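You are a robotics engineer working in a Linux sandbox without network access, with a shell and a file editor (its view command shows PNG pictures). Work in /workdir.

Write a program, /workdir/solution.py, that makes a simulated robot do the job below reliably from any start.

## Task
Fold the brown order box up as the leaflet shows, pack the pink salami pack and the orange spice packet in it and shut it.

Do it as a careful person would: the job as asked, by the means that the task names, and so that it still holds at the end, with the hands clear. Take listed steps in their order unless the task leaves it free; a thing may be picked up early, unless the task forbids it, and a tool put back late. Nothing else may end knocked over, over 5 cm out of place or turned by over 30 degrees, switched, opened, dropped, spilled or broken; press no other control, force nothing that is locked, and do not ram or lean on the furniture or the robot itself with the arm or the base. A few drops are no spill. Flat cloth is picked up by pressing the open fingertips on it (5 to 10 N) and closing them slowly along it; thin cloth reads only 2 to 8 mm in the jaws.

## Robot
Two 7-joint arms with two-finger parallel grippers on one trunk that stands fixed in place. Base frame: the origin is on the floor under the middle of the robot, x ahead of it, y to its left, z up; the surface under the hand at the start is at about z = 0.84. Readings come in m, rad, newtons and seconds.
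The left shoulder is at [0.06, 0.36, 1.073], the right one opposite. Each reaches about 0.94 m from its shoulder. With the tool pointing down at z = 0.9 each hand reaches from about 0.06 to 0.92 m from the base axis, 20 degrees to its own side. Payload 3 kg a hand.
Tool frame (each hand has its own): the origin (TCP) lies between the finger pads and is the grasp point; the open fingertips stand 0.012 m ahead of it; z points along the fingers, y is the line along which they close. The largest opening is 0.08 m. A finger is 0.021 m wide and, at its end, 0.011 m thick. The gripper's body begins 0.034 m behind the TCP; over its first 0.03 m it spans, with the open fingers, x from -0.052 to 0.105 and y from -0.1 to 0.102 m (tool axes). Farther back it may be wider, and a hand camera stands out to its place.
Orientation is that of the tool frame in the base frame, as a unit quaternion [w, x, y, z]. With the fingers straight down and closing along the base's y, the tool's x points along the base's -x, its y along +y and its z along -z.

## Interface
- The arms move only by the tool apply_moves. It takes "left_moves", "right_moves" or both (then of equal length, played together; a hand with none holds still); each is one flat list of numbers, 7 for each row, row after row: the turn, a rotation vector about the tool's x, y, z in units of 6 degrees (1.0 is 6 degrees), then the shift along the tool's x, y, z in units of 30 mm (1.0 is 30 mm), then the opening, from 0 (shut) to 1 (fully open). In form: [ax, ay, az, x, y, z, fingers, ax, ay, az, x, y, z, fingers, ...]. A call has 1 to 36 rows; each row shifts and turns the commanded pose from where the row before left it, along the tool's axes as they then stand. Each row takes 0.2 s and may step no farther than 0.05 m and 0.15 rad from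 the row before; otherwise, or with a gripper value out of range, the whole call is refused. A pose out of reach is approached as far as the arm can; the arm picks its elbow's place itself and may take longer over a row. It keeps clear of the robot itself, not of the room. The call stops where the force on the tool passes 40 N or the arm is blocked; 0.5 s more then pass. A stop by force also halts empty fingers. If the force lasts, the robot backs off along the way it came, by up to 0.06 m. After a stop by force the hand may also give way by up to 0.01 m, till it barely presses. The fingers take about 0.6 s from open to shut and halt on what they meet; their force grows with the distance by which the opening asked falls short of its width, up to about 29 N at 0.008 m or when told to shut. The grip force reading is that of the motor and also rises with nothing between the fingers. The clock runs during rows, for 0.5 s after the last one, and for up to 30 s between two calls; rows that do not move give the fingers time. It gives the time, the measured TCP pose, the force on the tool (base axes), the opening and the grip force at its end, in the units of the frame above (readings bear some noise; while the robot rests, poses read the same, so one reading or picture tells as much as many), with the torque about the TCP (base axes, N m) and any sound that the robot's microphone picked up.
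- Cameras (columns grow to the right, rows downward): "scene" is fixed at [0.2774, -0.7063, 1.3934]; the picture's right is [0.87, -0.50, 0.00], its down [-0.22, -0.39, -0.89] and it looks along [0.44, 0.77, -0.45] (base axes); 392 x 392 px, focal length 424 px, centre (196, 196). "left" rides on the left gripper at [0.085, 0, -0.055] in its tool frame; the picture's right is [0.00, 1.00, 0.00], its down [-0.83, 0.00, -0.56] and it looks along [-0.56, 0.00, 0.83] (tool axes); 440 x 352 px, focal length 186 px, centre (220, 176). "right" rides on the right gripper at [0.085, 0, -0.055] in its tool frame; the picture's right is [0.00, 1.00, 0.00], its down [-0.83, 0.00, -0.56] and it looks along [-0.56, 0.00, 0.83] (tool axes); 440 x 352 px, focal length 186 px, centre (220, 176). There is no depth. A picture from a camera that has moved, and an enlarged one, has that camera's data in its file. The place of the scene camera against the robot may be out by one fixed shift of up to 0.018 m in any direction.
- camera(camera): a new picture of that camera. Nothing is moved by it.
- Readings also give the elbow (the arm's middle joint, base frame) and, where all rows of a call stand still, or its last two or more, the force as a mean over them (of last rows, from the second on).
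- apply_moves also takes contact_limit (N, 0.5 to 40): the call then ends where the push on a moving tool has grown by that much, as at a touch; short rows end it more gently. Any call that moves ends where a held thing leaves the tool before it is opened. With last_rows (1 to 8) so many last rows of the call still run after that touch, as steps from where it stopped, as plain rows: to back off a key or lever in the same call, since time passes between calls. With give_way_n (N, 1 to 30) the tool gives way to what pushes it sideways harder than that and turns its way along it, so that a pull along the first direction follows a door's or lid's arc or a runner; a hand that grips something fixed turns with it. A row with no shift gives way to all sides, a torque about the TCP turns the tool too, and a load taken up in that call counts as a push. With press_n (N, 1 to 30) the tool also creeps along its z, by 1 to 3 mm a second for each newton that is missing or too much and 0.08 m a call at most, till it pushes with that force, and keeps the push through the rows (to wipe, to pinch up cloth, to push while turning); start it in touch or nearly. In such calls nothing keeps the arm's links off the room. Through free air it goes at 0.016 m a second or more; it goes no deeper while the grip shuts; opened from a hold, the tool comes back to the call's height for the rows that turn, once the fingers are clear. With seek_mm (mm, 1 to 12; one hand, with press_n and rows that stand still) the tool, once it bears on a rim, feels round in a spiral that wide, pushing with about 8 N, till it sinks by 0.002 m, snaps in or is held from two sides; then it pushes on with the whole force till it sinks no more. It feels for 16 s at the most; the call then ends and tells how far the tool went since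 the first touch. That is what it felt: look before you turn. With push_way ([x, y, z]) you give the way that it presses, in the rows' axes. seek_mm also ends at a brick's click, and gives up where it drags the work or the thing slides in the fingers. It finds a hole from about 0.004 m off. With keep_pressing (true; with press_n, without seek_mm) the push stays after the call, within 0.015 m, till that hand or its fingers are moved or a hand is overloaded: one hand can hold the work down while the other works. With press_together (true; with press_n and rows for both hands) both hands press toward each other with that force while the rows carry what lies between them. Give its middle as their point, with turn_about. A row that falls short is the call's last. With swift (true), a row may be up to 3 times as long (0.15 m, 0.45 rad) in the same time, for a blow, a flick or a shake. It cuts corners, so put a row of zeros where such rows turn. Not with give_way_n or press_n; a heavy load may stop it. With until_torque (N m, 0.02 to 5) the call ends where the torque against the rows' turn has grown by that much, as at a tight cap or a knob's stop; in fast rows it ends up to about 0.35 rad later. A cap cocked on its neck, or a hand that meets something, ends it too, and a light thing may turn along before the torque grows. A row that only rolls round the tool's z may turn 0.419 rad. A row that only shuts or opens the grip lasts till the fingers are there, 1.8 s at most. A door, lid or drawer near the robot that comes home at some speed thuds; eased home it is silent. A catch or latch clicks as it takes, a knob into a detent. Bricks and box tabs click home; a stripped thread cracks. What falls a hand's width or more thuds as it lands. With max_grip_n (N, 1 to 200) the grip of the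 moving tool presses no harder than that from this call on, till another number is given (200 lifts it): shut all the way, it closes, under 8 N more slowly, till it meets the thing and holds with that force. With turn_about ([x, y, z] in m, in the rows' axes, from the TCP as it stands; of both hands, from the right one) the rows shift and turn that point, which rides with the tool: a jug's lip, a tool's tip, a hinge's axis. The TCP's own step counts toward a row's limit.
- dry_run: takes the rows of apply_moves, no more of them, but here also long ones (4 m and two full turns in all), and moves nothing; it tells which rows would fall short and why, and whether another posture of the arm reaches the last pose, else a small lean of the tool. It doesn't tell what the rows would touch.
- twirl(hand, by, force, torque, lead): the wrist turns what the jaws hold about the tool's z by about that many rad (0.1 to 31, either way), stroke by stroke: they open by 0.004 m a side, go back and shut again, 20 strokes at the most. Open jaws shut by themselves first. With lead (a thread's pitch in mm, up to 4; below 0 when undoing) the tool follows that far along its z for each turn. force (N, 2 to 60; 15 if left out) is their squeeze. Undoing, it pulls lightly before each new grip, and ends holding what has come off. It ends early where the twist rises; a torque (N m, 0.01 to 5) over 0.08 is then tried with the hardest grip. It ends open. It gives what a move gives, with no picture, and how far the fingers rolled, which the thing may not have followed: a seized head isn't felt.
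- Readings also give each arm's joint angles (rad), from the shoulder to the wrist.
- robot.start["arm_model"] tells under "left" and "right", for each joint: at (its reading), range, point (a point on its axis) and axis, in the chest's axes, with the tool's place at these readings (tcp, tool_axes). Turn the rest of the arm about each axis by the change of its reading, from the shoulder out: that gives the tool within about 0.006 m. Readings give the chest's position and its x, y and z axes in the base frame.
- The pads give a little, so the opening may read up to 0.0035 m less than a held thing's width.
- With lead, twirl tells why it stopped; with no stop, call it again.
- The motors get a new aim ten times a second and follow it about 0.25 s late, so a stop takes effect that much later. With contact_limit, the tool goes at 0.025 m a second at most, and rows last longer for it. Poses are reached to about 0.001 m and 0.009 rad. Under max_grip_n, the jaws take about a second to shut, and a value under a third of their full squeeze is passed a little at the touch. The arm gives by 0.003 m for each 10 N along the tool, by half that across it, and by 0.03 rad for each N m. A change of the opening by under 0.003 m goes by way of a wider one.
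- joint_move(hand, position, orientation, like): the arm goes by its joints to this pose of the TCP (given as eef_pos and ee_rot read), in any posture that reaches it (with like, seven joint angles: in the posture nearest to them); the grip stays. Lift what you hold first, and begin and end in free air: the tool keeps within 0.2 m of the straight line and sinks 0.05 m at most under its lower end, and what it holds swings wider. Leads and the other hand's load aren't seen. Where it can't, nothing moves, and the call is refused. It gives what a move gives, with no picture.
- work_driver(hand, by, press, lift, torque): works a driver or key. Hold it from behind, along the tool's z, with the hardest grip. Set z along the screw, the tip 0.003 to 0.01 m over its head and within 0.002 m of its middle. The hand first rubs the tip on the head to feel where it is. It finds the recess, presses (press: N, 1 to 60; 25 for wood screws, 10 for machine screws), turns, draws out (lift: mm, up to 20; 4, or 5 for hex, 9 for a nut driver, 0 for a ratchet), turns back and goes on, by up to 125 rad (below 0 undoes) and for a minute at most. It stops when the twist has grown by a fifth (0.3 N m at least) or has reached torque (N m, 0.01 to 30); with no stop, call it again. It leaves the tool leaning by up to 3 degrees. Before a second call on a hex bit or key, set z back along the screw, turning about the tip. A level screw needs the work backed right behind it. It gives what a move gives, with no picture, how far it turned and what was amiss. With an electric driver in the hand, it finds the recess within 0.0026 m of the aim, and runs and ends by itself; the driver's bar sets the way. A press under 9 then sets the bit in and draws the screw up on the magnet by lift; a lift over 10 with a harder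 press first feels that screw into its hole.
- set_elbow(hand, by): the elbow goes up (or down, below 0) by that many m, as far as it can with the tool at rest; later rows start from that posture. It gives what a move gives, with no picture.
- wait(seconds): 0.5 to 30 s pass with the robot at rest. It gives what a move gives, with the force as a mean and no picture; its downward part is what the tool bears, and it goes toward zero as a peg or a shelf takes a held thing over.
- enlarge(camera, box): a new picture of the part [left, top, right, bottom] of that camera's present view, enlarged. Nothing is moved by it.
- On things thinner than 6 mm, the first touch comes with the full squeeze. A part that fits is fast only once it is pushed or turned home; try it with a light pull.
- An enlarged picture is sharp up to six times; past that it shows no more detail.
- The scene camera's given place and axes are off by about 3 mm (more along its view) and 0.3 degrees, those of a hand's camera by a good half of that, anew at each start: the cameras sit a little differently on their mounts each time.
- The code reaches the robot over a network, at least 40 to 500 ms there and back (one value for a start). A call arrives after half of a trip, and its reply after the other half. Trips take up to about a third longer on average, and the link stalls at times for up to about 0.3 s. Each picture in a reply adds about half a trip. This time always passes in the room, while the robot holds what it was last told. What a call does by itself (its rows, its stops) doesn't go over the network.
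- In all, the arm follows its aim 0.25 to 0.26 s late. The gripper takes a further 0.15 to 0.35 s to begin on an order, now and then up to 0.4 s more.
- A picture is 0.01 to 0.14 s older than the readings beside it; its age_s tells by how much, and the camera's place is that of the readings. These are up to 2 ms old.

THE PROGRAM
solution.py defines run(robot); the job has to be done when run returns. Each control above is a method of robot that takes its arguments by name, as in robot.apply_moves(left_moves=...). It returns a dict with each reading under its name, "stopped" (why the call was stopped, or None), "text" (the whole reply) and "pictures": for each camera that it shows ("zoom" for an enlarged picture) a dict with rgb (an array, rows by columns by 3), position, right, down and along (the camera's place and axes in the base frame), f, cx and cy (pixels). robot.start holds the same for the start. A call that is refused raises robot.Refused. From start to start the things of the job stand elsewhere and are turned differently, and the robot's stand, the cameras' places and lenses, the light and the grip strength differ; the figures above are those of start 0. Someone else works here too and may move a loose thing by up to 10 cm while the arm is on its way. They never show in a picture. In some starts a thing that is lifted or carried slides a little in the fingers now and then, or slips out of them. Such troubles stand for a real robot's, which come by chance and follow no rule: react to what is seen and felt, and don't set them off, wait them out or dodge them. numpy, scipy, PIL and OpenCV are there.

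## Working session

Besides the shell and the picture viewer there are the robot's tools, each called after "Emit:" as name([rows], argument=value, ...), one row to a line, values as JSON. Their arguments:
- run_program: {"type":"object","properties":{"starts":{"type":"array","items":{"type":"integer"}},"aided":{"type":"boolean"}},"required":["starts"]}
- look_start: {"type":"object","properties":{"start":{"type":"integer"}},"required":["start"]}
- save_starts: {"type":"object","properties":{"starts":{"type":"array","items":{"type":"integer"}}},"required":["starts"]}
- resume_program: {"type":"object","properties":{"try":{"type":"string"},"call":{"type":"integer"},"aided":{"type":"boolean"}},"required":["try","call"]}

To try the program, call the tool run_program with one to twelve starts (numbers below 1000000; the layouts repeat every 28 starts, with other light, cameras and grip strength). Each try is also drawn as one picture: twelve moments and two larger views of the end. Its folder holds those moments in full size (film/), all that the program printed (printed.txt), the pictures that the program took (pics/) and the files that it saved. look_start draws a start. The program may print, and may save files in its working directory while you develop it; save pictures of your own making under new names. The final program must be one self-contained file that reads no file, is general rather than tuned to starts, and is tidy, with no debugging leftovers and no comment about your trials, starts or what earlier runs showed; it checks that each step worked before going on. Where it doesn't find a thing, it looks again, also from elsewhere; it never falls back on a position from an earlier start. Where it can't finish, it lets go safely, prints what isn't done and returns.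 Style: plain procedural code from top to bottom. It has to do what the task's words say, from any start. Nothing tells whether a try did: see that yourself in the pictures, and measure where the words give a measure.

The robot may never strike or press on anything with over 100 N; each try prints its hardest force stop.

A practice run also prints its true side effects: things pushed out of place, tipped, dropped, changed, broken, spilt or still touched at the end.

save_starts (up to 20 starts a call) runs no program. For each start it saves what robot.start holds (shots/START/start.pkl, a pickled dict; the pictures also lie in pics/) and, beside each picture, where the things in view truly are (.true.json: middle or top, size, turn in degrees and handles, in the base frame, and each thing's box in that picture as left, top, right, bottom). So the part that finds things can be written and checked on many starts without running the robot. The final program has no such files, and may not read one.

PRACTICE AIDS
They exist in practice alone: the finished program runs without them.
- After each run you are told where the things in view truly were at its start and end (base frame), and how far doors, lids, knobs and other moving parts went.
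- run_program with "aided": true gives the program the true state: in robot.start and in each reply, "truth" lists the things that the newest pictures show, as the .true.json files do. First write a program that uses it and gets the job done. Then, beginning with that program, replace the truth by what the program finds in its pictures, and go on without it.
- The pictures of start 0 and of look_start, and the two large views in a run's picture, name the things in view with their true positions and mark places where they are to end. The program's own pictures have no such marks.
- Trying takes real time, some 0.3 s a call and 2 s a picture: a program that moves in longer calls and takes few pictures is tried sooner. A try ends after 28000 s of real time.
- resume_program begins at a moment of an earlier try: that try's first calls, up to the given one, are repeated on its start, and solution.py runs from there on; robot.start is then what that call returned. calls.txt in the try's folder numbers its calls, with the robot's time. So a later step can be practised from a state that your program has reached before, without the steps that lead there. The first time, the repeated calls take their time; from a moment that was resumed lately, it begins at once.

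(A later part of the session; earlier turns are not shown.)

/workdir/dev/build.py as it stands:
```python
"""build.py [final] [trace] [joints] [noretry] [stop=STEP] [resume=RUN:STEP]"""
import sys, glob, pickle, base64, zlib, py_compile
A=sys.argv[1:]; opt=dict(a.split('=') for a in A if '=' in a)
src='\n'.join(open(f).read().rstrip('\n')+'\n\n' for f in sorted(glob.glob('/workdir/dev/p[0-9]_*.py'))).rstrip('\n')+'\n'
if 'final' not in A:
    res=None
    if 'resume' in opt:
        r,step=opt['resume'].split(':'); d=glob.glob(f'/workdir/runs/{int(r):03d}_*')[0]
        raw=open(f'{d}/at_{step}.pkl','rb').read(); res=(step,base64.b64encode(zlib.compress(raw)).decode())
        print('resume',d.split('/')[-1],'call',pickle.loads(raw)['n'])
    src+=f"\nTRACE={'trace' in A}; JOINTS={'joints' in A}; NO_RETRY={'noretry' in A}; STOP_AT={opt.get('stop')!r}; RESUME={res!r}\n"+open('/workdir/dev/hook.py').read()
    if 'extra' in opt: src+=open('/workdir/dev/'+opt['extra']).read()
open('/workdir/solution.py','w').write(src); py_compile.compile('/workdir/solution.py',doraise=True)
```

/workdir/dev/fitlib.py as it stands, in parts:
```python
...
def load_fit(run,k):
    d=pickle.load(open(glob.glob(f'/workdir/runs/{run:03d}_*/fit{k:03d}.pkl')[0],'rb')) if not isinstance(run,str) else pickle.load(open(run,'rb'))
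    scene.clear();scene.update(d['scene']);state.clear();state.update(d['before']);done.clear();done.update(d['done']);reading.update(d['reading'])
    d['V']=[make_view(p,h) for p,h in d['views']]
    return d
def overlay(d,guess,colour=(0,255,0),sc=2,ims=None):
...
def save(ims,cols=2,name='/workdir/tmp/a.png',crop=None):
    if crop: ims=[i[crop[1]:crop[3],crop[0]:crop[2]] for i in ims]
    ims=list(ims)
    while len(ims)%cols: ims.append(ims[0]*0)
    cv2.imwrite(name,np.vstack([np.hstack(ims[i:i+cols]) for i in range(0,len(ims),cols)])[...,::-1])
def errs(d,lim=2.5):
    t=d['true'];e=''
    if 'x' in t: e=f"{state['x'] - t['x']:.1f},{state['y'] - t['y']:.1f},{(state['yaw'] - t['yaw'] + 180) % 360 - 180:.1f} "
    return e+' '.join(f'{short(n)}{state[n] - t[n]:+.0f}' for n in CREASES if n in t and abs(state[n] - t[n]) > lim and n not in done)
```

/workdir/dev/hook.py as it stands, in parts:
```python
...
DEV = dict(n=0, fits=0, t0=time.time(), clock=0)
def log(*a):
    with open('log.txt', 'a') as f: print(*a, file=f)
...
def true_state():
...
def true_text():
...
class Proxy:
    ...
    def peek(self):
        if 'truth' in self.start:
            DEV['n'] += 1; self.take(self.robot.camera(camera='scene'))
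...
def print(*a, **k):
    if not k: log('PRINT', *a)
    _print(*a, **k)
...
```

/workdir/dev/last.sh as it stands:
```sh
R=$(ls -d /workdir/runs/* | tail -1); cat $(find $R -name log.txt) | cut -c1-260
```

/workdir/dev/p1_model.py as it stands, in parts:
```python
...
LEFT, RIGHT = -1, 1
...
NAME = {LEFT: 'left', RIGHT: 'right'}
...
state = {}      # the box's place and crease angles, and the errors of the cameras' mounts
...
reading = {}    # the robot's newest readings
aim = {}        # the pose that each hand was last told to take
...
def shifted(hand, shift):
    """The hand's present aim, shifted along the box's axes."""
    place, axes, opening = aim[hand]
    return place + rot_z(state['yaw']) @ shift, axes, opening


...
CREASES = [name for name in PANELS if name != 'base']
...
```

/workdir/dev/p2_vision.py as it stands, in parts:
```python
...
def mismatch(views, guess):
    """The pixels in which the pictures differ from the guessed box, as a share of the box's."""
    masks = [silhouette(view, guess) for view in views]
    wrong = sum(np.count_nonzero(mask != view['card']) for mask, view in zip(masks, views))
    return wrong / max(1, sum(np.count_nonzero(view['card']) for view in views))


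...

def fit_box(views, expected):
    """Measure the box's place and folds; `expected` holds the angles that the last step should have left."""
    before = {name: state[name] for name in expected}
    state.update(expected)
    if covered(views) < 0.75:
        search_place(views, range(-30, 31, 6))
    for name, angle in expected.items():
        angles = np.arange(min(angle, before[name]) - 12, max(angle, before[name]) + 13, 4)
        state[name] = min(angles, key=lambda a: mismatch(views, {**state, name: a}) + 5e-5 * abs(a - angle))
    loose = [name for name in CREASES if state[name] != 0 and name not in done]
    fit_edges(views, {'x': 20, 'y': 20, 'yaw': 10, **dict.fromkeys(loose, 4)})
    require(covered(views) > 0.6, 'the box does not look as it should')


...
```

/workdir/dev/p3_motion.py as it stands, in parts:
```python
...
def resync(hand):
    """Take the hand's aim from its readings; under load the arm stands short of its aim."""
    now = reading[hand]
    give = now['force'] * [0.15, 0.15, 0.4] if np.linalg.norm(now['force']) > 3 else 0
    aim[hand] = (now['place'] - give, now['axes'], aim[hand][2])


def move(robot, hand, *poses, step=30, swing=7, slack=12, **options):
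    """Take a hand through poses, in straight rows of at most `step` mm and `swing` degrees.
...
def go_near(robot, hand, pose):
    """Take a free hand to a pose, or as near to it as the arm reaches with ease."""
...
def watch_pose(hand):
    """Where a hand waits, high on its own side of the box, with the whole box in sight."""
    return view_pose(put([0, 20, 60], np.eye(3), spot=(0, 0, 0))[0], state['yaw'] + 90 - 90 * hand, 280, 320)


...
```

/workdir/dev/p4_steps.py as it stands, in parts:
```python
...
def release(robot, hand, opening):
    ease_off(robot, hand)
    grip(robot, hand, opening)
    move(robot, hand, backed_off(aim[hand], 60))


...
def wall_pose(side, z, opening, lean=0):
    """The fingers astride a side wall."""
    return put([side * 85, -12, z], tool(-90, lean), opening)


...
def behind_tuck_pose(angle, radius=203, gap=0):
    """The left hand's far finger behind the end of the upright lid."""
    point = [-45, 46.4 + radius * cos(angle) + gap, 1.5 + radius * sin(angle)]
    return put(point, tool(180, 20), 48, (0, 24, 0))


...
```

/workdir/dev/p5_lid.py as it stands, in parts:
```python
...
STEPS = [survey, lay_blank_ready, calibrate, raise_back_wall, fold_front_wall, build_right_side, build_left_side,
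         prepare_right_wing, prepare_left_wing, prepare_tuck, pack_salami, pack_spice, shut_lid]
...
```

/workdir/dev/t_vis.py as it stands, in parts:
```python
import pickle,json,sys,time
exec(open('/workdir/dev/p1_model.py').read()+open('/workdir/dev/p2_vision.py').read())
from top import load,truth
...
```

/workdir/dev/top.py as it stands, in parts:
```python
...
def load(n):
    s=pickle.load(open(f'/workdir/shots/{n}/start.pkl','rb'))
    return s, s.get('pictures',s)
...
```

Emit:
run_program(starts=[0,7,8,22], aided=true)

```text
start 0: the program ran to its end; ended at 27 s after 16 calls; force stops 1, the hardest at 48 N; side effects: none; picture: runs/059_start0/film.png
truly, at the start (base frame, m): brown order box middle [0.689, 0.246, 0.841], turned -65.0 degrees; pink salami pack middle [0.683, -0.071, 0.853], turned 98.0 degrees; brown order box inside top [0.693, 0.248, 0.843], turned -65.0 degrees; orange spice packet middle [0.601, -0.073, 0.852], turned 89.0 degrees; brown order box left front ear middle [0.577, 0.31, 0.841], turned to -0.0 degrees (shut 90.0, open 0.0); order box leaflet middle [0.859, -0.193, 0.973], turned -87.0 degrees; small steel tray middle [0.643, -0.075, 0.846], turned 94.0 degrees; brown order box front wall middle [0.62, 0.214, 0.841], turned to 0.0 degrees (shut 90.0, open 0.0); brown order box left outer wall middle [0.64, 0.354, 0.841], turned to -0.0 degrees (shut 90.0, open 0.0); brown order box left wall top middle [0.625, 0.385, 0.841], turned to -0.0 degrees (shut 90.0, open 0.0); brown order box left inner wall middle [0.612, 0.415, 0.841], turned to -0.0 degrees (shut 90.0, open 0.0); brown order box left back ear middle [0.714, 0.373, 0.841], turned to 0.0 degrees (shut 90.0, open 0.0); brown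 order box right front ear middle [0.665, 0.119, 0.841], turned to -0.0 degrees (shut 90.0, open 0.0); brown order box back wall middle [0.759, 0.278, 0.841], turned to -0.0 degrees (shut 90.0, open 0.0); brown order box right inner wall middle [0.767, 0.077, 0.841], turned to -0.0 degrees (shut 90.0, open 0.0); brown order box right outer wall middle [0.739, 0.138, 0.841], turned to -0.0 degrees (shut 90.0, open 0.0)
truly, at the end (base frame, m): brown order box middle [0.689, 0.246, 0.841], turned -65.0 degrees; pink salami pack middle [0.683, -0.071, 0.853], turned 98.0 degrees; brown order box inside top [0.693, 0.248, 0.843], turned -65.0 degrees; orange spice packet middle [0.601, -0.073, 0.852], turned 89.0 degrees; small steel tray middle [0.643, -0.075, 0.846], turned 94.0 degrees; brown order box front wall middle [0.62, 0.214, 0.842], turned to 0.0 degrees (shut 90.0, open 0.0); brown order box right front ear middle [0.665, 0.119, 0.842], turned to 0.0 degrees (shut 90.0, open 0.0); brown order box left front ear middle [0.577, 0.31, 0.842], turned to 0.0 degrees (shut 90.0, open 0.0); brown order box right outer wall middle [0.739, 0.138, 0.842], turned to 0.0 degrees (shut 90.0, open 0.0); brown order box left outer wall middle [0.64, 0.354, 0.842], turned to 0.0 degrees (shut 90.0, open 0.0); brown order box right wall top middle [0.753, 0.107, 0.842], turned to -0.0 degrees (shut 90.0, open 0.0); brown order box left wall top middle [0.625, 0.385, 0.842], turned to -0.0 degrees (shut 90.0, open 0.0); brown order box right inner wall middle [0.767, 0.077, 0.842], turned to -0.0 degrees (shut 90.0, open 0.0); brown order box left inner wall middle [0.612, 0.415, 0.842], turned to -0.0 degrees (shut 90.0, open 0.0); brown order box back wall middle [0.759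, 0.278, 0.842], turned to 0.0 degrees (shut 90.0, open 0.0); brown order box right back ear middle [0.802, 0.182, 0.842], turned to 0.0 degrees (shut 90.0, open 0.0)
truly, parts that move: brown order box left front ear turns from 90 (shut) to 0 (open) degrees: -0 at the start, -0 to -0 on the way, 0 at the end; brown order box front wall turns from 90 (shut) to 0 (open) degrees: 0 at the start, 0 to 0 on the way, 0 at the end; brown order box left outer wall turns from 90 (shut) to 0 (open) degrees: -0 at the start, -0 to -0 on the way, 0 at the end; brown order box left wall top turns from 90 (shut) to 0 (open) degrees: -0 at the start, -0 to -0 on the way, -0 at the end; brown order box left inner wall turns from 90 (shut) to 0 (open) degrees: -0 at the start, -0 to -0 on the way, -0 at the end; brown order box left back ear turns from 90 (shut) to 0 (open) degrees: 0 at the start, 0 to 0 on the way, 0 at the end; brown order box right front ear turns from 90 (shut) to 0 (open) degrees: -0 at the start, -0 to -0 on the way, 0 at the end; brown order box back wall turns from 90 (shut) to 0 (open) degrees: -0 at the start, -0 to -0 on the way, 0 at the end
survey: the right hand was stopped: stopped in row 8 (left hand): the force on the tool passed its limit at 48 N (the readings are from after the stop) (hand on the other arm); the commanded pose is now the measured one

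start 7: the program ran to its end; ended at 240 s after 136 calls; force stops 0; side effects: none; picture: runs/059_start7/film.png
truly, at the start (base frame, m): brown order box middle [0.67, 0.27, 0.841], turned -74.0 degrees; pink salami pack middle [0.677, -0.068, 0.853], turned -94.0 degrees; brown order box inside top [0.674, 0.271, 0.843], turned -74.0 degrees; orange spice packet middle [0.758, -0.084, 0.852], turned -103.0 degrees; small steel tray middle [0.717, -0.073, 0.846], turned -98.0 degrees; brown order box left front ear middle [0.569, 0.351, 0.841], turned to -0.0 degrees (shut 90.0, open 0.0); brown order box left outer wall middle [0.638, 0.385, 0.841], turned to -0.0 degrees (shut 90.0, open 0.0); brown order box front wall middle [0.596, 0.25, 0.841], turned to 0.0 degrees (shut 90.0, open 0.0); brown order box left wall top middle [0.628, 0.417, 0.841], turned to -0.0 degrees (shut 90.0, open 0.0); brown order box left inner wall middle [0.619, 0.449, 0.841], turned to -0.0 degrees (shut 90.0, open 0.0); order box leaflet middle [0.927, -0.115, 0.973], turned -90.0 degrees; brown order box right inner wall middle [0.72, 0.092, 0.841], turned to -0.0 degrees (shut 90.0, open 0.0); brown order box left back ear middle [0.714, 0.392, 0.841], turned to 0.0 degrees (shut 90.0, open 0.0); brown order box right wall top middle [0.711, 0.123, 0.841], turned to -0.0 degrees (shut 90.0, open 0.0); brown order box right front ear middle [0.626, 0.149, 0.841], turned to -0.0 degrees (shut 90.0, open 0.0); brown order box back wall middle [0.744, 0.291, 0.841], turned to -0.0 degrees (shut 90.0, open 0.0)
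truly, at the end (base frame, m): brown order box middle [0.612, 0.261, 0.842], turned -91.0 degrees; pink salami pack middle [0.677, -0.068, 0.853], turned -94.0 degrees; brown order box inside top [0.616, 0.26, 0.843], turned -91.0 degrees; orange spice packet middle [0.758, -0.084, 0.852], turned -103.0 degrees; brown order box tuck flap middle [0.727, 0.258, 1.005], turned to 0.9 degrees (shut 90.0, open 0.0); brown order box right lid wing middle [0.699, 0.159, 0.938], turned to 0.0 degrees (shut 90.0, open 0.0); brown order box left lid wing middle [0.703, 0.357, 0.938], turned to 0.4 degrees (shut 90.0, open 0.0); brown order box lid middle [0.701, 0.258, 0.938], turned to 4.2 degrees (shut 90.0, open 0.0); brown order box right back ear middle [0.669, 0.154, 0.867], turned to -1.1 degrees (shut 90.0, open 0.0); brown order box left back ear middle [0.674, 0.364, 0.867], turned to -1.1 degrees (shut 90.0, open 0.0); brown order box left front ear middle [0.561, 0.367, 0.87], turned to -10.2 degrees (shut 90.0, open 0.0); brown order box right front ear middle [0.555, 0.157, 0.87], turned to -10.2 degrees (shut 90.0, open 0.0); brown order box right inner wall middle [0.608, 0.075, 0.842], turned to 0.1 degrees (shut 90.0, open 0.0); brown order box left inner wall middle [0.617, 0.446, 0.842], turned to 0.0 degrees (shut 90.0, open 0.0); brown order box left wall top middle [0.616, 0.413, 0.842], turned to 0.0 degrees (shut 90.0, open 0.0); brown order box right wall top middle [0.609, 0.108, 0.842], turned to 1.3 degrees (shut 90.0, open 0.0)
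truly, parts that move: brown order box left front ear turns from 90 (shut) to 0 (open) degrees: -0 at the start, -22 to -0 on the way, -10.2 at the end; brown order box left outer wall turns from 90 (shut) to 0 (open) degrees: -0 at the start, -1.5 to 0.4 on the way, 0.3 at the end; brown order box front wall turns from 90 (shut) to 0 (open) degrees: 0 at the start, -0.3 to 147.9 on the way, 81.5 at the end; brown order box left wall top turns from 90 (shut) to 0 (open) degrees: -0 at the start, -0 to 0.1 on the way, 0 at the end; brown order box left inner wall turns from 90 (shut) to 0 (open) degrees: -0 at the start, -0 to -0 on the way, 0 at the end; brown order box right inner wall turns from 90 (shut) to 0 (open) degrees: -0 at the start, -0 to 0.1 on the way, 0.1 at the end; brown order box left back ear turns from 90 (shut) to 0 (open) degrees: 0 at the start, -3.3 to 0 on the way, -1.1 at the end; brown order box right wall top turns from 90 (shut) to 0 (open) degrees: -0 at the start, -0 to 1.6 on the way, 1.3 at the end
Not done: build right side, build left side, prepare right wing, prepare left wing, prepare tuck, pack salami, pack spice, shut lid

start 8: the program ran to its end; ended at 40 s after 20 calls; force stops 1, the hardest at 45 N; side effects: none; picture: runs/059_start8/film.png
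truly, at the start (base frame, m): brown order box middle [0.749, 0.277, 0.841], turned 37.0 degrees; pink salami pack middle [0.674, -0.105, 0.853], turned 50.0 degrees; brown order box inside top [0.747, 0.28, 0.843], turned 37.0 degrees; orange spice packet middle [0.618, -0.045, 0.852], turned 41.0 degrees; brown order box left lid wing middle [0.578, 0.338, 0.841], turned to 0.0 degrees (shut 90.0, open 0.0); brown order box tuck flap middle [0.614, 0.456, 0.841], turned to -0.0 degrees (shut 90.0, open 0.0); brown order box lid middle [0.657, 0.398, 0.841], turned to -0.0 degrees (shut 90.0, open 0.0); brown order box left back ear middle [0.62, 0.274, 0.841], turned to 0.0 degrees (shut 90.0, open 0.0); small steel tray middle [0.645, -0.077, 0.846], turned 46.0 degrees; order box leaflet middle [0.877, -0.065, 0.973], turned -90.0 degrees; brown order box back wall middle [0.703, 0.338, 0.841], turned to -0.0 degrees (shut 90.0, open 0.0); brown order box left outer wall middle [0.654, 0.205, 0.841], turned to -0.0 degrees (shut 90.0, open 0.0); brown order box left wall top middle [0.627, 0.185, 0.841], turned to -0.0 degrees (shut 90.0, open 0.0); brown order box right lid wing middle [0.737, 0.457, 0.841], turned to 0.0 degrees (shut 90.0, open 0.0); brown order box left inner wall middle [0.6, 0.165, 0.841], turned to -0.0 degrees (shut 90.0, open 0.0); brown order box right back ear middle [0.787, 0.4, 0.841], turned to 0.0 degrees (shut 90.0, open 0.0)
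truly, at the end (base frame, m): brown order box middle [0.749, 0.277, 0.842], turned 37.0 degrees; pink salami pack middle [0.674, -0.105, 0.853], turned 50.0 degrees; brown order box inside top [0.747, 0.28, 0.843], turned 37.0 degrees; orange spice packet middle [0.618, -0.045, 0.852], turned 41.0 degrees; small steel tray middle [0.645, -0.077, 0.846], turned 46.0 degrees; brown order box left inner wall middle [0.6, 0.165, 0.842], turned to -0.0 degrees (shut 90.0, open 0.0); brown order box left wall top middle [0.627, 0.185, 0.842], turned to -0.0 degrees (shut 90.0, open 0.0); brown order box left outer wall middle [0.654, 0.205, 0.842], turned to 0.0 degrees (shut 90.0, open 0.0); brown order box left back ear middle [0.62, 0.274, 0.842], turned to 0.0 degrees (shut 90.0, open 0.0); brown order box left lid wing middle [0.578, 0.338, 0.842], turned to 0.0 degrees (shut 90.0, open 0.0); brown order box left front ear middle [0.71, 0.153, 0.842], turned to 0.0 degrees (shut 90.0, open 0.0); brown order box back wall middle [0.703, 0.338, 0.841], turned to 0.0 degrees (shut 90.0, open 0.0); brown order box lid middle [0.657, 0.398, 0.842], turned to -0.0 degrees (shut 90.0, open 0.0); brown order box front wall middle [0.795, 0.215, 0.842], turned to 0.0 degrees (shut 90.0, open 0.0); order box leaflet middle [0.877, -0.065, 0.973], turned -90.0 degrees; brown order box tuck flap middle [0.614, 0.456, 0.842], turned to -0.0 degrees (shut 90.0, open 0.0)
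truly, parts that move: brown order box left lid wing turns from 90 (shut) to 0 (open) degrees: 0 at the start, 0 to 0 on the way, 0 at the end; brown order box tuck flap turns from 90 (shut) to 0 (open) degrees: -0 at the start, -0 to -0 on the way, -0 at the end; brown order box lid turns from 90 (shut) to 0 (open) degrees: -0 at the start, -0 to -0 on the way, -0 at the end; brown order box left back ear turns from 90 (shut) to 0 (open) degrees: 0 at the start, 0 to 0 on the way, 0 at the end; brown order box back wall turns from 90 (shut) to 0 (open) degrees: -0 at the start, -0 to -0 on the way, 0 at the end; brown order box left outer wall turns from 90 (shut) to 0 (open) degrees: -0 at the start, -0 to -0 on the way, 0 at the end; brown order box left wall top turns from 90 (shut) to 0 (open) degrees: -0 at the start, -0 to -0 on the way, -0 at the end; brown order box right lid wing turns from 90 (shut) to 0 (open) degrees: 0 at the start, 0 to 0 on the way, 0 at the end
survey: the right hand was stopped: stopped in row 6 (left hand): the force on the tool passed its limit at 45 N (the readings are from after the stop) (hand on the other arm); the commanded pose is now the measured one

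start 22: the program ran to its end; ended at 274 s after 137 calls; force stops 0; side effects: none; picture: runs/059_start22/film.png
truly, at the start (base frame, m): brown order box middle [0.664, 0.378, 0.841], turned -57.0 degrees; pink salami pack middle [0.636, 0.019, 0.853], turned -169.0 degrees; brown order box inside top [0.668, 0.381, 0.843], turned -57.0 degrees; orange spice packet middle [0.641, -0.063, 0.852], turned -178.0 degrees; small steel tray middle [0.641, -0.02, 0.846], turned -173.0 degrees; order box leaflet middle [0.863, -0.054, 0.973], turned -93.0 degrees; brown order box left front ear middle [0.544, 0.425, 0.841], turned to -0.0 degrees (shut 90.0, open 0.0); brown order box front wall middle [0.6, 0.337, 0.841], turned to 0.0 degrees (shut 90.0, open 0.0); brown order box left outer wall middle [0.599, 0.478, 0.841], turned to -0.0 degrees (shut 90.0, open 0.0); brown order box left wall top middle [0.581, 0.507, 0.841], turned to -0.0 degrees (shut 90.0, open 0.0); brown order box left inner wall middle [0.563, 0.534, 0.841], turned to -0.0 degrees (shut 90.0, open 0.0); brown order box right front ear middle [0.659, 0.249, 0.841], turned to -0.0 degrees (shut 90.0, open 0.0); brown order box right inner wall middle [0.766, 0.223, 0.841], turned to -0.0 degrees (shut 90.0, open 0.0); brown order box left back ear middle [0.67, 0.508, 0.841], turned to 0.0 degrees (shut 90.0, open 0.0); brown order box right wall top middle [0.748, 0.25, 0.841], turned to -0.0 degrees (shut 90.0, open 0.0); brown order box right outer wall middle [0.729, 0.279, 0.841], turned to -0.0 degrees (shut 90.0, open 0.0)
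truly, at the end (base frame, m): brown order box middle [0.579, 0.315, 0.842], turned -91.0 degrees; pink salami pack middle [0.636, 0.019, 0.853], turned -169.0 degrees; brown order box inside top [0.583, 0.315, 0.843], turned -91.0 degrees; orange spice packet middle [0.641, -0.063, 0.852], turned -178.0 degrees; brown order box tuck flap middle [0.692, 0.312, 1.006], turned to 0.9 degrees (shut 90.0, open 0.0); brown order box right lid wing middle [0.664, 0.214, 0.939], turned to 0.0 degrees (shut 90.0, open 0.0); brown order box left lid wing middle [0.669, 0.412, 0.939], turned to 1.2 degrees (shut 90.0, open 0.0); brown order box lid middle [0.667, 0.313, 0.939], turned to 2.3 degrees (shut 90.0, open 0.0); brown order box right back ear middle [0.635, 0.208, 0.868], turned to -1.1 degrees (shut 90.0, open 0.0); brown order box right front ear middle [0.523, 0.212, 0.87], turned to -12.8 degrees (shut 90.0, open 0.0); brown order box left back ear middle [0.641, 0.418, 0.868], turned to -1.1 degrees (shut 90.0, open 0.0); brown order box left front ear middle [0.528, 0.421, 0.87], turned to -12.8 degrees (shut 90.0, open 0.0); brown order box right inner wall middle [0.575, 0.129, 0.842], turned to 0.1 degrees (shut 90.0, open 0.0); brown order box right wall top middle [0.576, 0.162, 0.842], turned to 1.3 degrees (shut 90.0, open 0.0); brown order box left inner wall middle [0.584, 0.501, 0.842], turned to -0.0 degrees (shut 90.0, open 0.0); brown order box left wall top middle [0.583, 0.468, 0.842], turned to 0.0 degrees (shut 90.0, open 0.0)
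truly, parts that move: brown order box left front ear turns from 90 (shut) to 0 (open) degrees: -0 at the start, -24.3 to -0 on the way, -12.8 at the end; brown order box front wall turns from 90 (shut) to 0 (open) degrees: 0 at the start, -0.8 to 149 on the way, 83.5 at the end; brown order box left outer wall turns from 90 (shut) to 0 (open) degrees: -0 at the start, -1.4 to 0.4 on the way, 0.4 at the end; brown order box left wall top turns from 90 (shut) to 0 (open) degrees: -0 at the start, -0 to 0.1 on the way, 0 at the end; brown order box left inner wall turns from 90 (shut) to 0 (open) degrees: -0 at the start, -0 to -0 on the way, -0 at the end; brown order box right front ear turns from 90 (shut) to 0 (open) degrees: -0 at the start, -24.3 to 0.3 on the way, -12.8 at the end; brown order box right inner wall turns from 90 (shut) to 0 (open) degrees: -0 at the start, -0 to 0.1 on the way, 0.1 at the end; brown order box left back ear turns from 90 (shut) to 0 (open) degrees: 0 at the start, -3 to 0 on the way, -1.1 at the end
Not done: build right side, build left side, prepare right wing, prepare left wing, prepare tuck, pack salami, pack spice, shut lid
```

```bash
cd /workdir; for d in $(ls -d runs/* | tail -4); do echo "#### $d"; grep -E "^==|FIT|PRINT|!!|REFUSED|scene|Error" $d/log.txt | cut -c1-240; done
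```

```text
#### runs/059_start0
== survey call 0 t=0 real 0s
 FIT1 l 691,245,-65.4  cov0.95 mis0.17 0.2s || err 1.7,-0.9,-0.4 
 16 feel_counter_edge:576 R 191,-335,133.8 F-1,-0,-1 w0.0 q0.4,-0.1,0.2,2.4,0.2,0.8,0.7 |  !! ['stopped in row 8 (left hand): the force on the tool passed its limit at 48 N (the readings are from after the stop) (hand on the other arm); the
PRINT survey: the right hand was stopped: stopped in row 8 (left hand): the force on the tool passed its limit at 48 N (the readings are from after the stop) (hand on the other arm); the commanded pose is now the measured one
== end call 16 t=27.2 real 61s
#### runs/059_start22
== survey call 0 t=0 real 0s
 FIT1 l 668,379,-57.1  cov0.97 mis0.15 0.2s || err 3.6,0.9,-0.1 
  scene {'height': 840.0, 'bearing': 0.6, 'salami pack': [635.1, 17.1], 'spice packet': [638.1, -63.4], 'edge': 504.1, 'tray': [636.3, -29.6], 'leaflet': [792.6, 168.6]} mount [0.0, 0.0, 0.0, 0.0, 0.0, 0.0, 0.0, 0.0, 0.0, 0.0, 0.0, 0.0] blu
== lay_blank_ready call 23 t=48.6 real 97s
 FIT2 l 669,379,-57.1  cov0.97 mis0.15 0.2s || err 3.6,1.0,-0.1 
 FIT3 l 650,422,-68.5  cov0.97 mis0.13 0.2s || err 3.1,1.1,-0.5 
 FIT4 l 601,328,-47.7  cov0.97 mis0.14 0.3s || err 3.5,1.1,0.3 
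 FIT5 l 567,309,-54.0  cov0.96 mis0.15 0.4s || err 3.4,0.9,-0.0 
== calibrate call 49 t=93.2 real 199s
 51 go_near:500 R 3,-126,285.9 F9,-9,-0 w79.5 q0.7,0.4,0.4,1.4,-0.4,1.2,0.9 |  !! ['right OOR: row 16 (row 16: the arm would meet the other arm; short by 0.034 m and 0.017 rad)']
  scene {'height': 840.0, 'bearing': 0.6, 'salami pack': [635.1, 17.1], 'spice packet': [638.1, -63.4], 'edge': 504.1, 'tray': [636.3, -29.6], 'leaflet': [792.6, 168.6]} mount [0.53, -2.06, 0.95, 0.22, -0.29, -0.06, 0.55, 1.38, 0.98, 0.35, 
== raise_back_wall call 64 t=121.8 real 261s
 FIT6 l 564,309,-54.0  cov0.76 mis0.35 0.3s || err 0.2,0.4,-0.0 
 FIT7 l 563,310,-54.2 BW=11 cov0.77 mis0.34 0.2s || err -1.6,1.1,-0.2 
 FIT8 lr 548,320,-89.3 BW=72 L=3 cov0.95 mis0.10 0.7s || err -1.1,-0.3,-0.3 
== fold_front_wall call 105 t=206.9 real 535s
 FIT9 lr 574,315,-89.7 FW=47 BW=67 L=2 cov0.96 mis0.10 0.4s || err -1.1,0.3,0.3 
 FIT10 lr 579,315,-91.5 FW=85 BW=66 L=3 LFE=-7 RFE=-14 cov0.95 mis0.11 0.8s || err -0.4,0.4,-0.5 LFE+5
== build_right_side call 137 t=273.1 real 704s
PRINT Not done: build right side, build left side, prepare right wing, prepare left wing, prepare tuck, pack salami, pack spice, shut lid
== end call 137 t=273.1 real 704s
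#### runs/059_start7
== survey call 0 t=0 real 0s
 FIT1 l 671,268,-74.2  cov0.96 mis0.17 0.2s || err 1.4,-2.3,-0.2 
  scene {'height': 839.9, 'bearing': 0.5, 'salami pack': [676.1, -68.5], 'spice packet': [755.7, -88.8], 'edge': 553.8, 'tray': [715.3, -84.3], 'leaflet': [847.8, 108.5]} mount [0.0, 0.0, 0.0, 0.0, 0.0, 0.0, 0.0, 0.0, 0.0, 0.0, 0.0, 0.0] bl
== lay_blank_ready call 27 t=48.6 real 102s
 FIT2 l 672,268,-74.2  cov0.96 mis0.17 0.2s || err 1.6,-2.3,-0.2 
 FIT3 l 667,299,-82.8  cov0.96 mis0.17 0.1s || err 1.5,-2.2,0.2 
 FIT4 l 624,257,-56.9  cov0.96 mis0.15 0.2s || err 1.8,-3.2,0.1 
 FIT5 l 615,240,-53.7  cov0.95 mis0.17 0.3s || err 1.5,-2.9,0.3 
== calibrate call 50 t=81.7 real 181s
  scene {'height': 839.9, 'bearing': 0.5, 'salami pack': [676.1, -68.5], 'spice packet': [755.7, -88.8], 'edge': 553.8, 'tray': [715.3, -84.3], 'leaflet': [847.8, 108.5]} mount [1.02, 0.0, 1.9, 0.19, 0.11, -0.12, -1.75, 0.72, 2.96, 0.24, 0.
== raise_back_wall call 65 t=106.4 real 237s
 FIT6 l 615,244,-53.5  cov0.77 mis0.36 0.2s || err 1.0,-0.7,0.5 
 FIT7 l 615,244,-53.4 BW=12 cov0.77 mis0.35 0.3s || err 0.3,-0.6,0.6 
 FIT8 lr 600,268,-89.4 BW=71 L=5 TF=1 cov0.95 mis0.10 0.6s || err 0.6,-1.1,0.6 
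== fold_front_wall call 104 t=178.8 real 481s
 FIT9 lr 610,260,-89.7 FW=45 BW=65 L=4 TF=1 cov0.95 mis0.11 0.5s || err 0.6,-0.7,0.3 
 FIT10 lr 613,259,-91.2 FW=82 BW=64 L=6 LFE=-10 RFE=-10 cov0.95 mis0.11 0.8s || err 1.1,-1.7,-0.2 
== build_right_side call 136 t=239.2 real 648s
PRINT Not done: build right side, build left side, prepare right wing, prepare left wing, prepare tuck, pack salami, pack spice, shut lid
== end call 136 t=239.2 real 648s
#### runs/059_start8
== survey call 0 t=0 real 0s
 FIT1 l 749,278,37.1  cov0.96 mis0.17 0.2s || err -0.0,1.8,0.1 
 20 feel_counter_edge:581 R -428,-109,141.3 F-1,-1,1 w0.0 q1.0,0.0,-0.4,2.2,-0.1,1.0,0.8 |  !! ['stopped in row 6 (left hand): the force on the tool passed its limit at 45 N (the readings are from after the stop) (hand on the other arm); th
PRINT survey: the right hand was stopped: stopped in row 6 (left hand): the force on the tool passed its limit at 45 N (the readings are from after the stop) (hand on the other arm); the commanded pose is now the measured one
== end call 20 t=39.7 real 84s
```

```bash
cd /workdir
python3 - <<'E'
import pickle
d=pickle.load(open('runs/058_start14/fit015.pkl','rb')); a=pickle.load(open('runs/058_start14/at_build_right_side.pkl','rb'))
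a.update(state=d['after'],scene=d['scene'],done=d['done'],n=328,fits=15)
pickle.dump(a,open('runs/058_start14/at_exp.pkl','wb'))
E
cat > dev/x_barrier.py <<'E'

def tb():
    DEV['robot'].peek(); return true_state()
def stand(robot, tag):
    out = []
    move(robot, LEFT, *[behind_tuck_pose(a) for a in np.linspace(55, 79, 9)])
    for a in np.arange(80.5, 91, 1.5):
        move(robot, LEFT, behind_tuck_pose(a)); s = tb()
        out.append(f"{a}:{s.get('back wall', 0):.1f}/{s.get('lid', 0):.0f}")
        if s.get('back wall', 0) > 81: break
    log('@@', tag, ' '.join(out), 'R F', reading[RIGHT]['force'], 'w', reading[RIGHT]['opening'], true_text())
    move(robot, LEFT, *[behind_tuck_pose(a) for a in np.linspace(a, 48, 12)]); tb(); log('@@ back', true_text())
def exp(robot):
    resync(LEFT); resync(RIGHT); aim[LEFT] = (*aim[LEFT][:2], 0)
    aim[RIGHT] = (*aim[RIGHT][:2], 24)
    move(robot, RIGHT, wall_pose(RIGHT, 28.5, 24, 10), step=2)
    move(robot, RIGHT, *[wall_pose(RIGHT, 28.5, 0, 10)] * 3, max_grip_n=6); tb(); log('@@ light', reading[RIGHT]['force'], reading[RIGHT]['opening'], true_text())
    state.update({('outer wall', 1): 90, ('wall top', 1): 70, ('inner wall', 1): 110})
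    release(robot, LEFT, 48)
    go_near(robot, LEFT, watch_pose(LEFT))
    move(robot, LEFT, behind_tuck_pose(74, 260), behind_tuck_pose(56, 240), behind_tuck_pose(56, 204, 22), step=40)
    stand(robot, 'light6')
    move(robot, RIGHT, *[aim[RIGHT]] * 3, max_grip_n=200)
    stand(robot, 'full')
    move(robot, RIGHT, shifted(RIGHT, [0, 0, 1.5]), step=1)
    stand(robot, 'full lifted')
    move(robot, RIGHT, *[aim[RIGHT]] * 4, max_grip_n=10)
    stand(robot, 'light10 lifted')
    move(robot, RIGHT, shifted(RIGHT, [2.5, 0, 0]), step=1)
    stand(robot, 'light10 lifted out')
    raise SystemExit
STEPS[:] = [exp]
E
python3 dev/build.py noretry resume=58:exp extra=x_barrier.py
```

```text
resume 058_start14 call 328
```

Emit:
resume_program(try="058_start14", call=328, aided=true)

```text
start 14: the program ran to its end; ended at 404 s after 97 calls; force stops 0; side effects: order right side is still touched; order right inner is still touched; picture: runs/060_start14/film.png
truly, at the start (base frame, m): brown order box middle [0.607, 0.181, 0.841], turned -86.0 degrees; pink salami pack middle [0.621, -0.201, 0.853], turned -22.0 degrees; brown order box inside top [0.611, 0.181, 0.843], turned -86.0 degrees; orange spice packet middle [0.662, -0.13, 0.852], turned -31.0 degrees; small steel tray middle [0.639, -0.165, 0.846], turned -26.0 degrees; brown order box right inner wall middle [0.619, -0.004, 0.841], turned to -0.0 degrees (shut 90.0, open 0.0); brown order box right wall top middle [0.617, 0.028, 0.841], turned to -0.0 degrees (shut 90.0, open 0.0); brown order box right front ear middle [0.539, 0.071, 0.841], turned to -0.0 degrees (shut 90.0, open 0.0); brown order box left front ear middle [0.525, 0.281, 0.841], turned to -0.0 degrees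 (shut 90.0, open 0.0); brown order box right outer wall middle [0.615, 0.062, 0.841], turned to -0.0 degrees (shut 90.0, open 0.0); brown order box left outer wall middle [0.599, 0.3, 0.841], turned to -0.0 degrees (shut 90.0, open 0.0); brown order box front wall middle [0.531, 0.176, 0.841], turned to 0.0 degrees (shut 90.0, open 0.0); brown order box left wall top middle [0.597, 0.334, 0.841], turned to -0.0 degrees (shut 90.0, open 0.0); brown order box left inner wall middle [0.595, 0.366, 0.841], turned to -0.0 degrees (shut 90.0, open 0.0); brown order box right back ear middle [0.689, 0.081, 0.841], turned to 0.0 degrees (shut 90.0, open 0.0); brown order box left back ear middle [0.676, 0.291, 0.841], turned to 0.0 degrees (shut 90.0, open 0.0)
truly, at the end (base frame, m): brown order box middle [0.584, 0.178, 0.842], turned -92.0 degrees; pink salami pack middle [0.621, -0.201, 0.853], turned -22.0 degrees; brown order box inside top [0.588, 0.177, 0.844], turned -92.0 degrees; orange spice packet middle [0.662, -0.13, 0.852], turned -31.0 degrees; brown order box right inner wall middle [0.582, 0.096, 0.876], turned to 110.4 degrees (shut 90.0, open 0.0); brown order box right outer wall middle [0.581, 0.09, 0.874], turned to 89.9 degrees (shut 90.0, open 0.0); brown order box right front ear middle [0.552, 0.094, 0.874], turned to 89.4 degrees (shut 90.0, open 0.0); brown order box right wall top middle [0.581, 0.093, 0.905], turned to 69.6 degrees (shut 90.0, open 0.0); brown order box tuck flap middle [0.73, 0.174, 0.989], turned to 0.7 degrees (shut 90.0, open 0.0); brown order box right back ear middle [0.629, 0.091, 0.878], turned to 89.4 degrees (shut 90.0, open 0.0); brown order box front wall middle [0.534, 0.179, 0.872], turned to 83.1 degrees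 (shut 90.0, open 0.0); brown order box lid middle [0.691, 0.175, 0.929], turned to 3.3 degrees (shut 90.0, open 0.0); brown order box left lid wing middle [0.694, 0.274, 0.928], turned to -0.1 degrees (shut 90.0, open 0.0); brown order box back wall middle [0.649, 0.176, 0.867], turned to 53.7 degrees (shut 90.0, open 0.0); brown order box right lid wing middle [0.688, 0.076, 0.929], turned to -0.8 degrees (shut 90.0, open 0.0); brown order box left back ear middle [0.652, 0.281, 0.864], turned to -1.0 degrees (shut 90.0, open 0.0)
truly, parts that move: brown order box right inner wall turns from 90 (shut) to 0 (open) degrees: -0 at the start, -0 to 110.4 on the way, 110.4 at the end; brown order box right wall top turns from 90 (shut) to 0 (open) degrees: -0 at the start, -0 to 86.1 on the way, 69.6 at the end; brown order box right front ear turns from 90 (shut) to 0 (open) degrees: -0 at the start, -23.9 to 166.1 on the way, 89.4 at the end; brown order box left front ear turns from 90 (shut) to 0 (open) degrees: -0 at the start, -23.8 to -0 on the way, -11 at the end; brown order box right outer wall turns from 90 (shut) to 0 (open) degrees: -0 at the start, -0.2 to 90.4 on the way, 89.9 at the end; brown order box left outer wall turns from 90 (shut) to 0 (open) degrees: -0 at the start, -0 to 0.7 on the way, 0.4 at the end; brown order box front wall turns from 90 (shut) to 0 (open) degrees: 0 at the start, 0 to 148.6 on the way, 83.1 at the end; brown order box left wall top turns from 90 (shut) to 0 (open) degrees: -0 at the start, -0 to -0 on the way, 0 at the end
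```

```bash
cd /workdir; sh dev/last.sh | grep -E "@@|!!|PRINT|Error|==| R "
```

```text
== exp call 328 t=328.3 real 476s
 329 exp:1505 R 84,-12,27.4 F-3,-1,0 w24.1  | 
 330 exp:1506 R 85,-12,27.9 F-3,-0,-1 w14.3  | 
@@ light [ 0.   3.2 -0.5] 14.3 FW=87 BW=53 LFE=-11 LBE=-1 RFE=89 RBE=89 ROW=89 RWT=74 RIW=100 | box 2,-2,-1
@@ light6 80.5:75.2/7 82.0:75.3/9 83.5:75.3/10 85.0:75.4/12 86.5:75.5/14 88.0:75.6/16 89.5:75.6/18 R F [-1.3 -1.2  1.2] w 9.299999999999999 FW=83 BW=76 L=18 TF=3 LBE=-1 RFE=90 RBE=90 ROW=90 RWT=71 RIW=109 | box -0,-4,1 tilt 1
@@ back FW=83 BW=54 L=4 LBE=-1 RFE=89 RBE=89 ROW=90 RWT=71 RIW=109 | box -0,-3,0
 354 exp:1512 R 85,-12,27.7 F0,0,-0 w8.5  | 
@@ full 80.5:74.3/8 82.0:75.3/9 83.5:75.3/11 85.0:75.4/12 86.5:75.5/14 88.0:75.6/16 89.5:75.7/18 R F [-1.6  0.8  0.1] w 8.5 FW=83 BW=76 L=18 TF=3 LBE=-1 RFE=89 RBE=89 ROW=90 RWT=70 RIW=110 | box -0,-4,0
@@ back FW=83 BW=54 L=2 LBE=-1 RFE=89 RBE=90 ROW=90 RWT=70 RIW=110 | box -0,-3,0
 372 exp:1514 R 85,-12,28.5 F-0,1,-1 w8.5  | 
@@ full lifted 80.5:74.5/8 82.0:75.4/9 83.5:75.4/10 85.0:75.5/12 86.5:75.6/14 88.0:75.7/16 89.5:75.8/18 R F [-0.6  0.   0.1] w 8.5 FW=83 BW=76 L=18 TF=3 LBE=-1 RFE=89 RBE=89 ROW=90 RWT=70 RIW=110 | box -0,-4,0
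@@ back FW=83 BW=54 L=2 LBE=-1 RFE=89 RBE=89 ROW=90 RWT=70 RIW=110 | box 0,-3,0
 390 exp:1516 R 85,-12,28.6 F-0,-0,-0 w9.1  | 
@@ light10 lifted 80.5:75.3/7 82.0:75.4/9 83.5:75.4/11 85.0:75.5/12 86.5:75.6/14 88.0:75.7/16 89.5:75.8/18 R F [-2.3 -0.9  0.4] w 9.1 FW=83 BW=76 L=18 TF=3 LBE=-1 RFE=89 RBE=89 ROW=90 RWT=70 RIW=110 | box -0,-4,1
@@ back FW=83 BW=54 L=3 LBE=-1 RFE=89 RBE=89 ROW=90 RWT=70 RIW=110 | box 0,-3,0
 408 exp:1518 R 87,-12,28.8 F-1,0,-1 w9.1  | 
@@ light10 lifted out 80.5:75.4/7 82.0:75.4/9 83.5:75.5/10 85.0:75.5/12 86.5:75.6/14 88.0:75.7/16 89.5:75.8/17 R F [-0.8 -0.3  0.4] w 9.1 FW=83 BW=76 L=17 TF=3 LBE=-1 RFE=89 RBE=89 ROW=90 RWT=70 RIW=110 | box 2,-4,1
@@ back FW=83 BW=54 L=3 LBE=-1 RFE=89 RBE=89 ROW=90 RWT=70 RIW=110 | box 2,-3,0
== end call 425 t=404.2 real 756s
```

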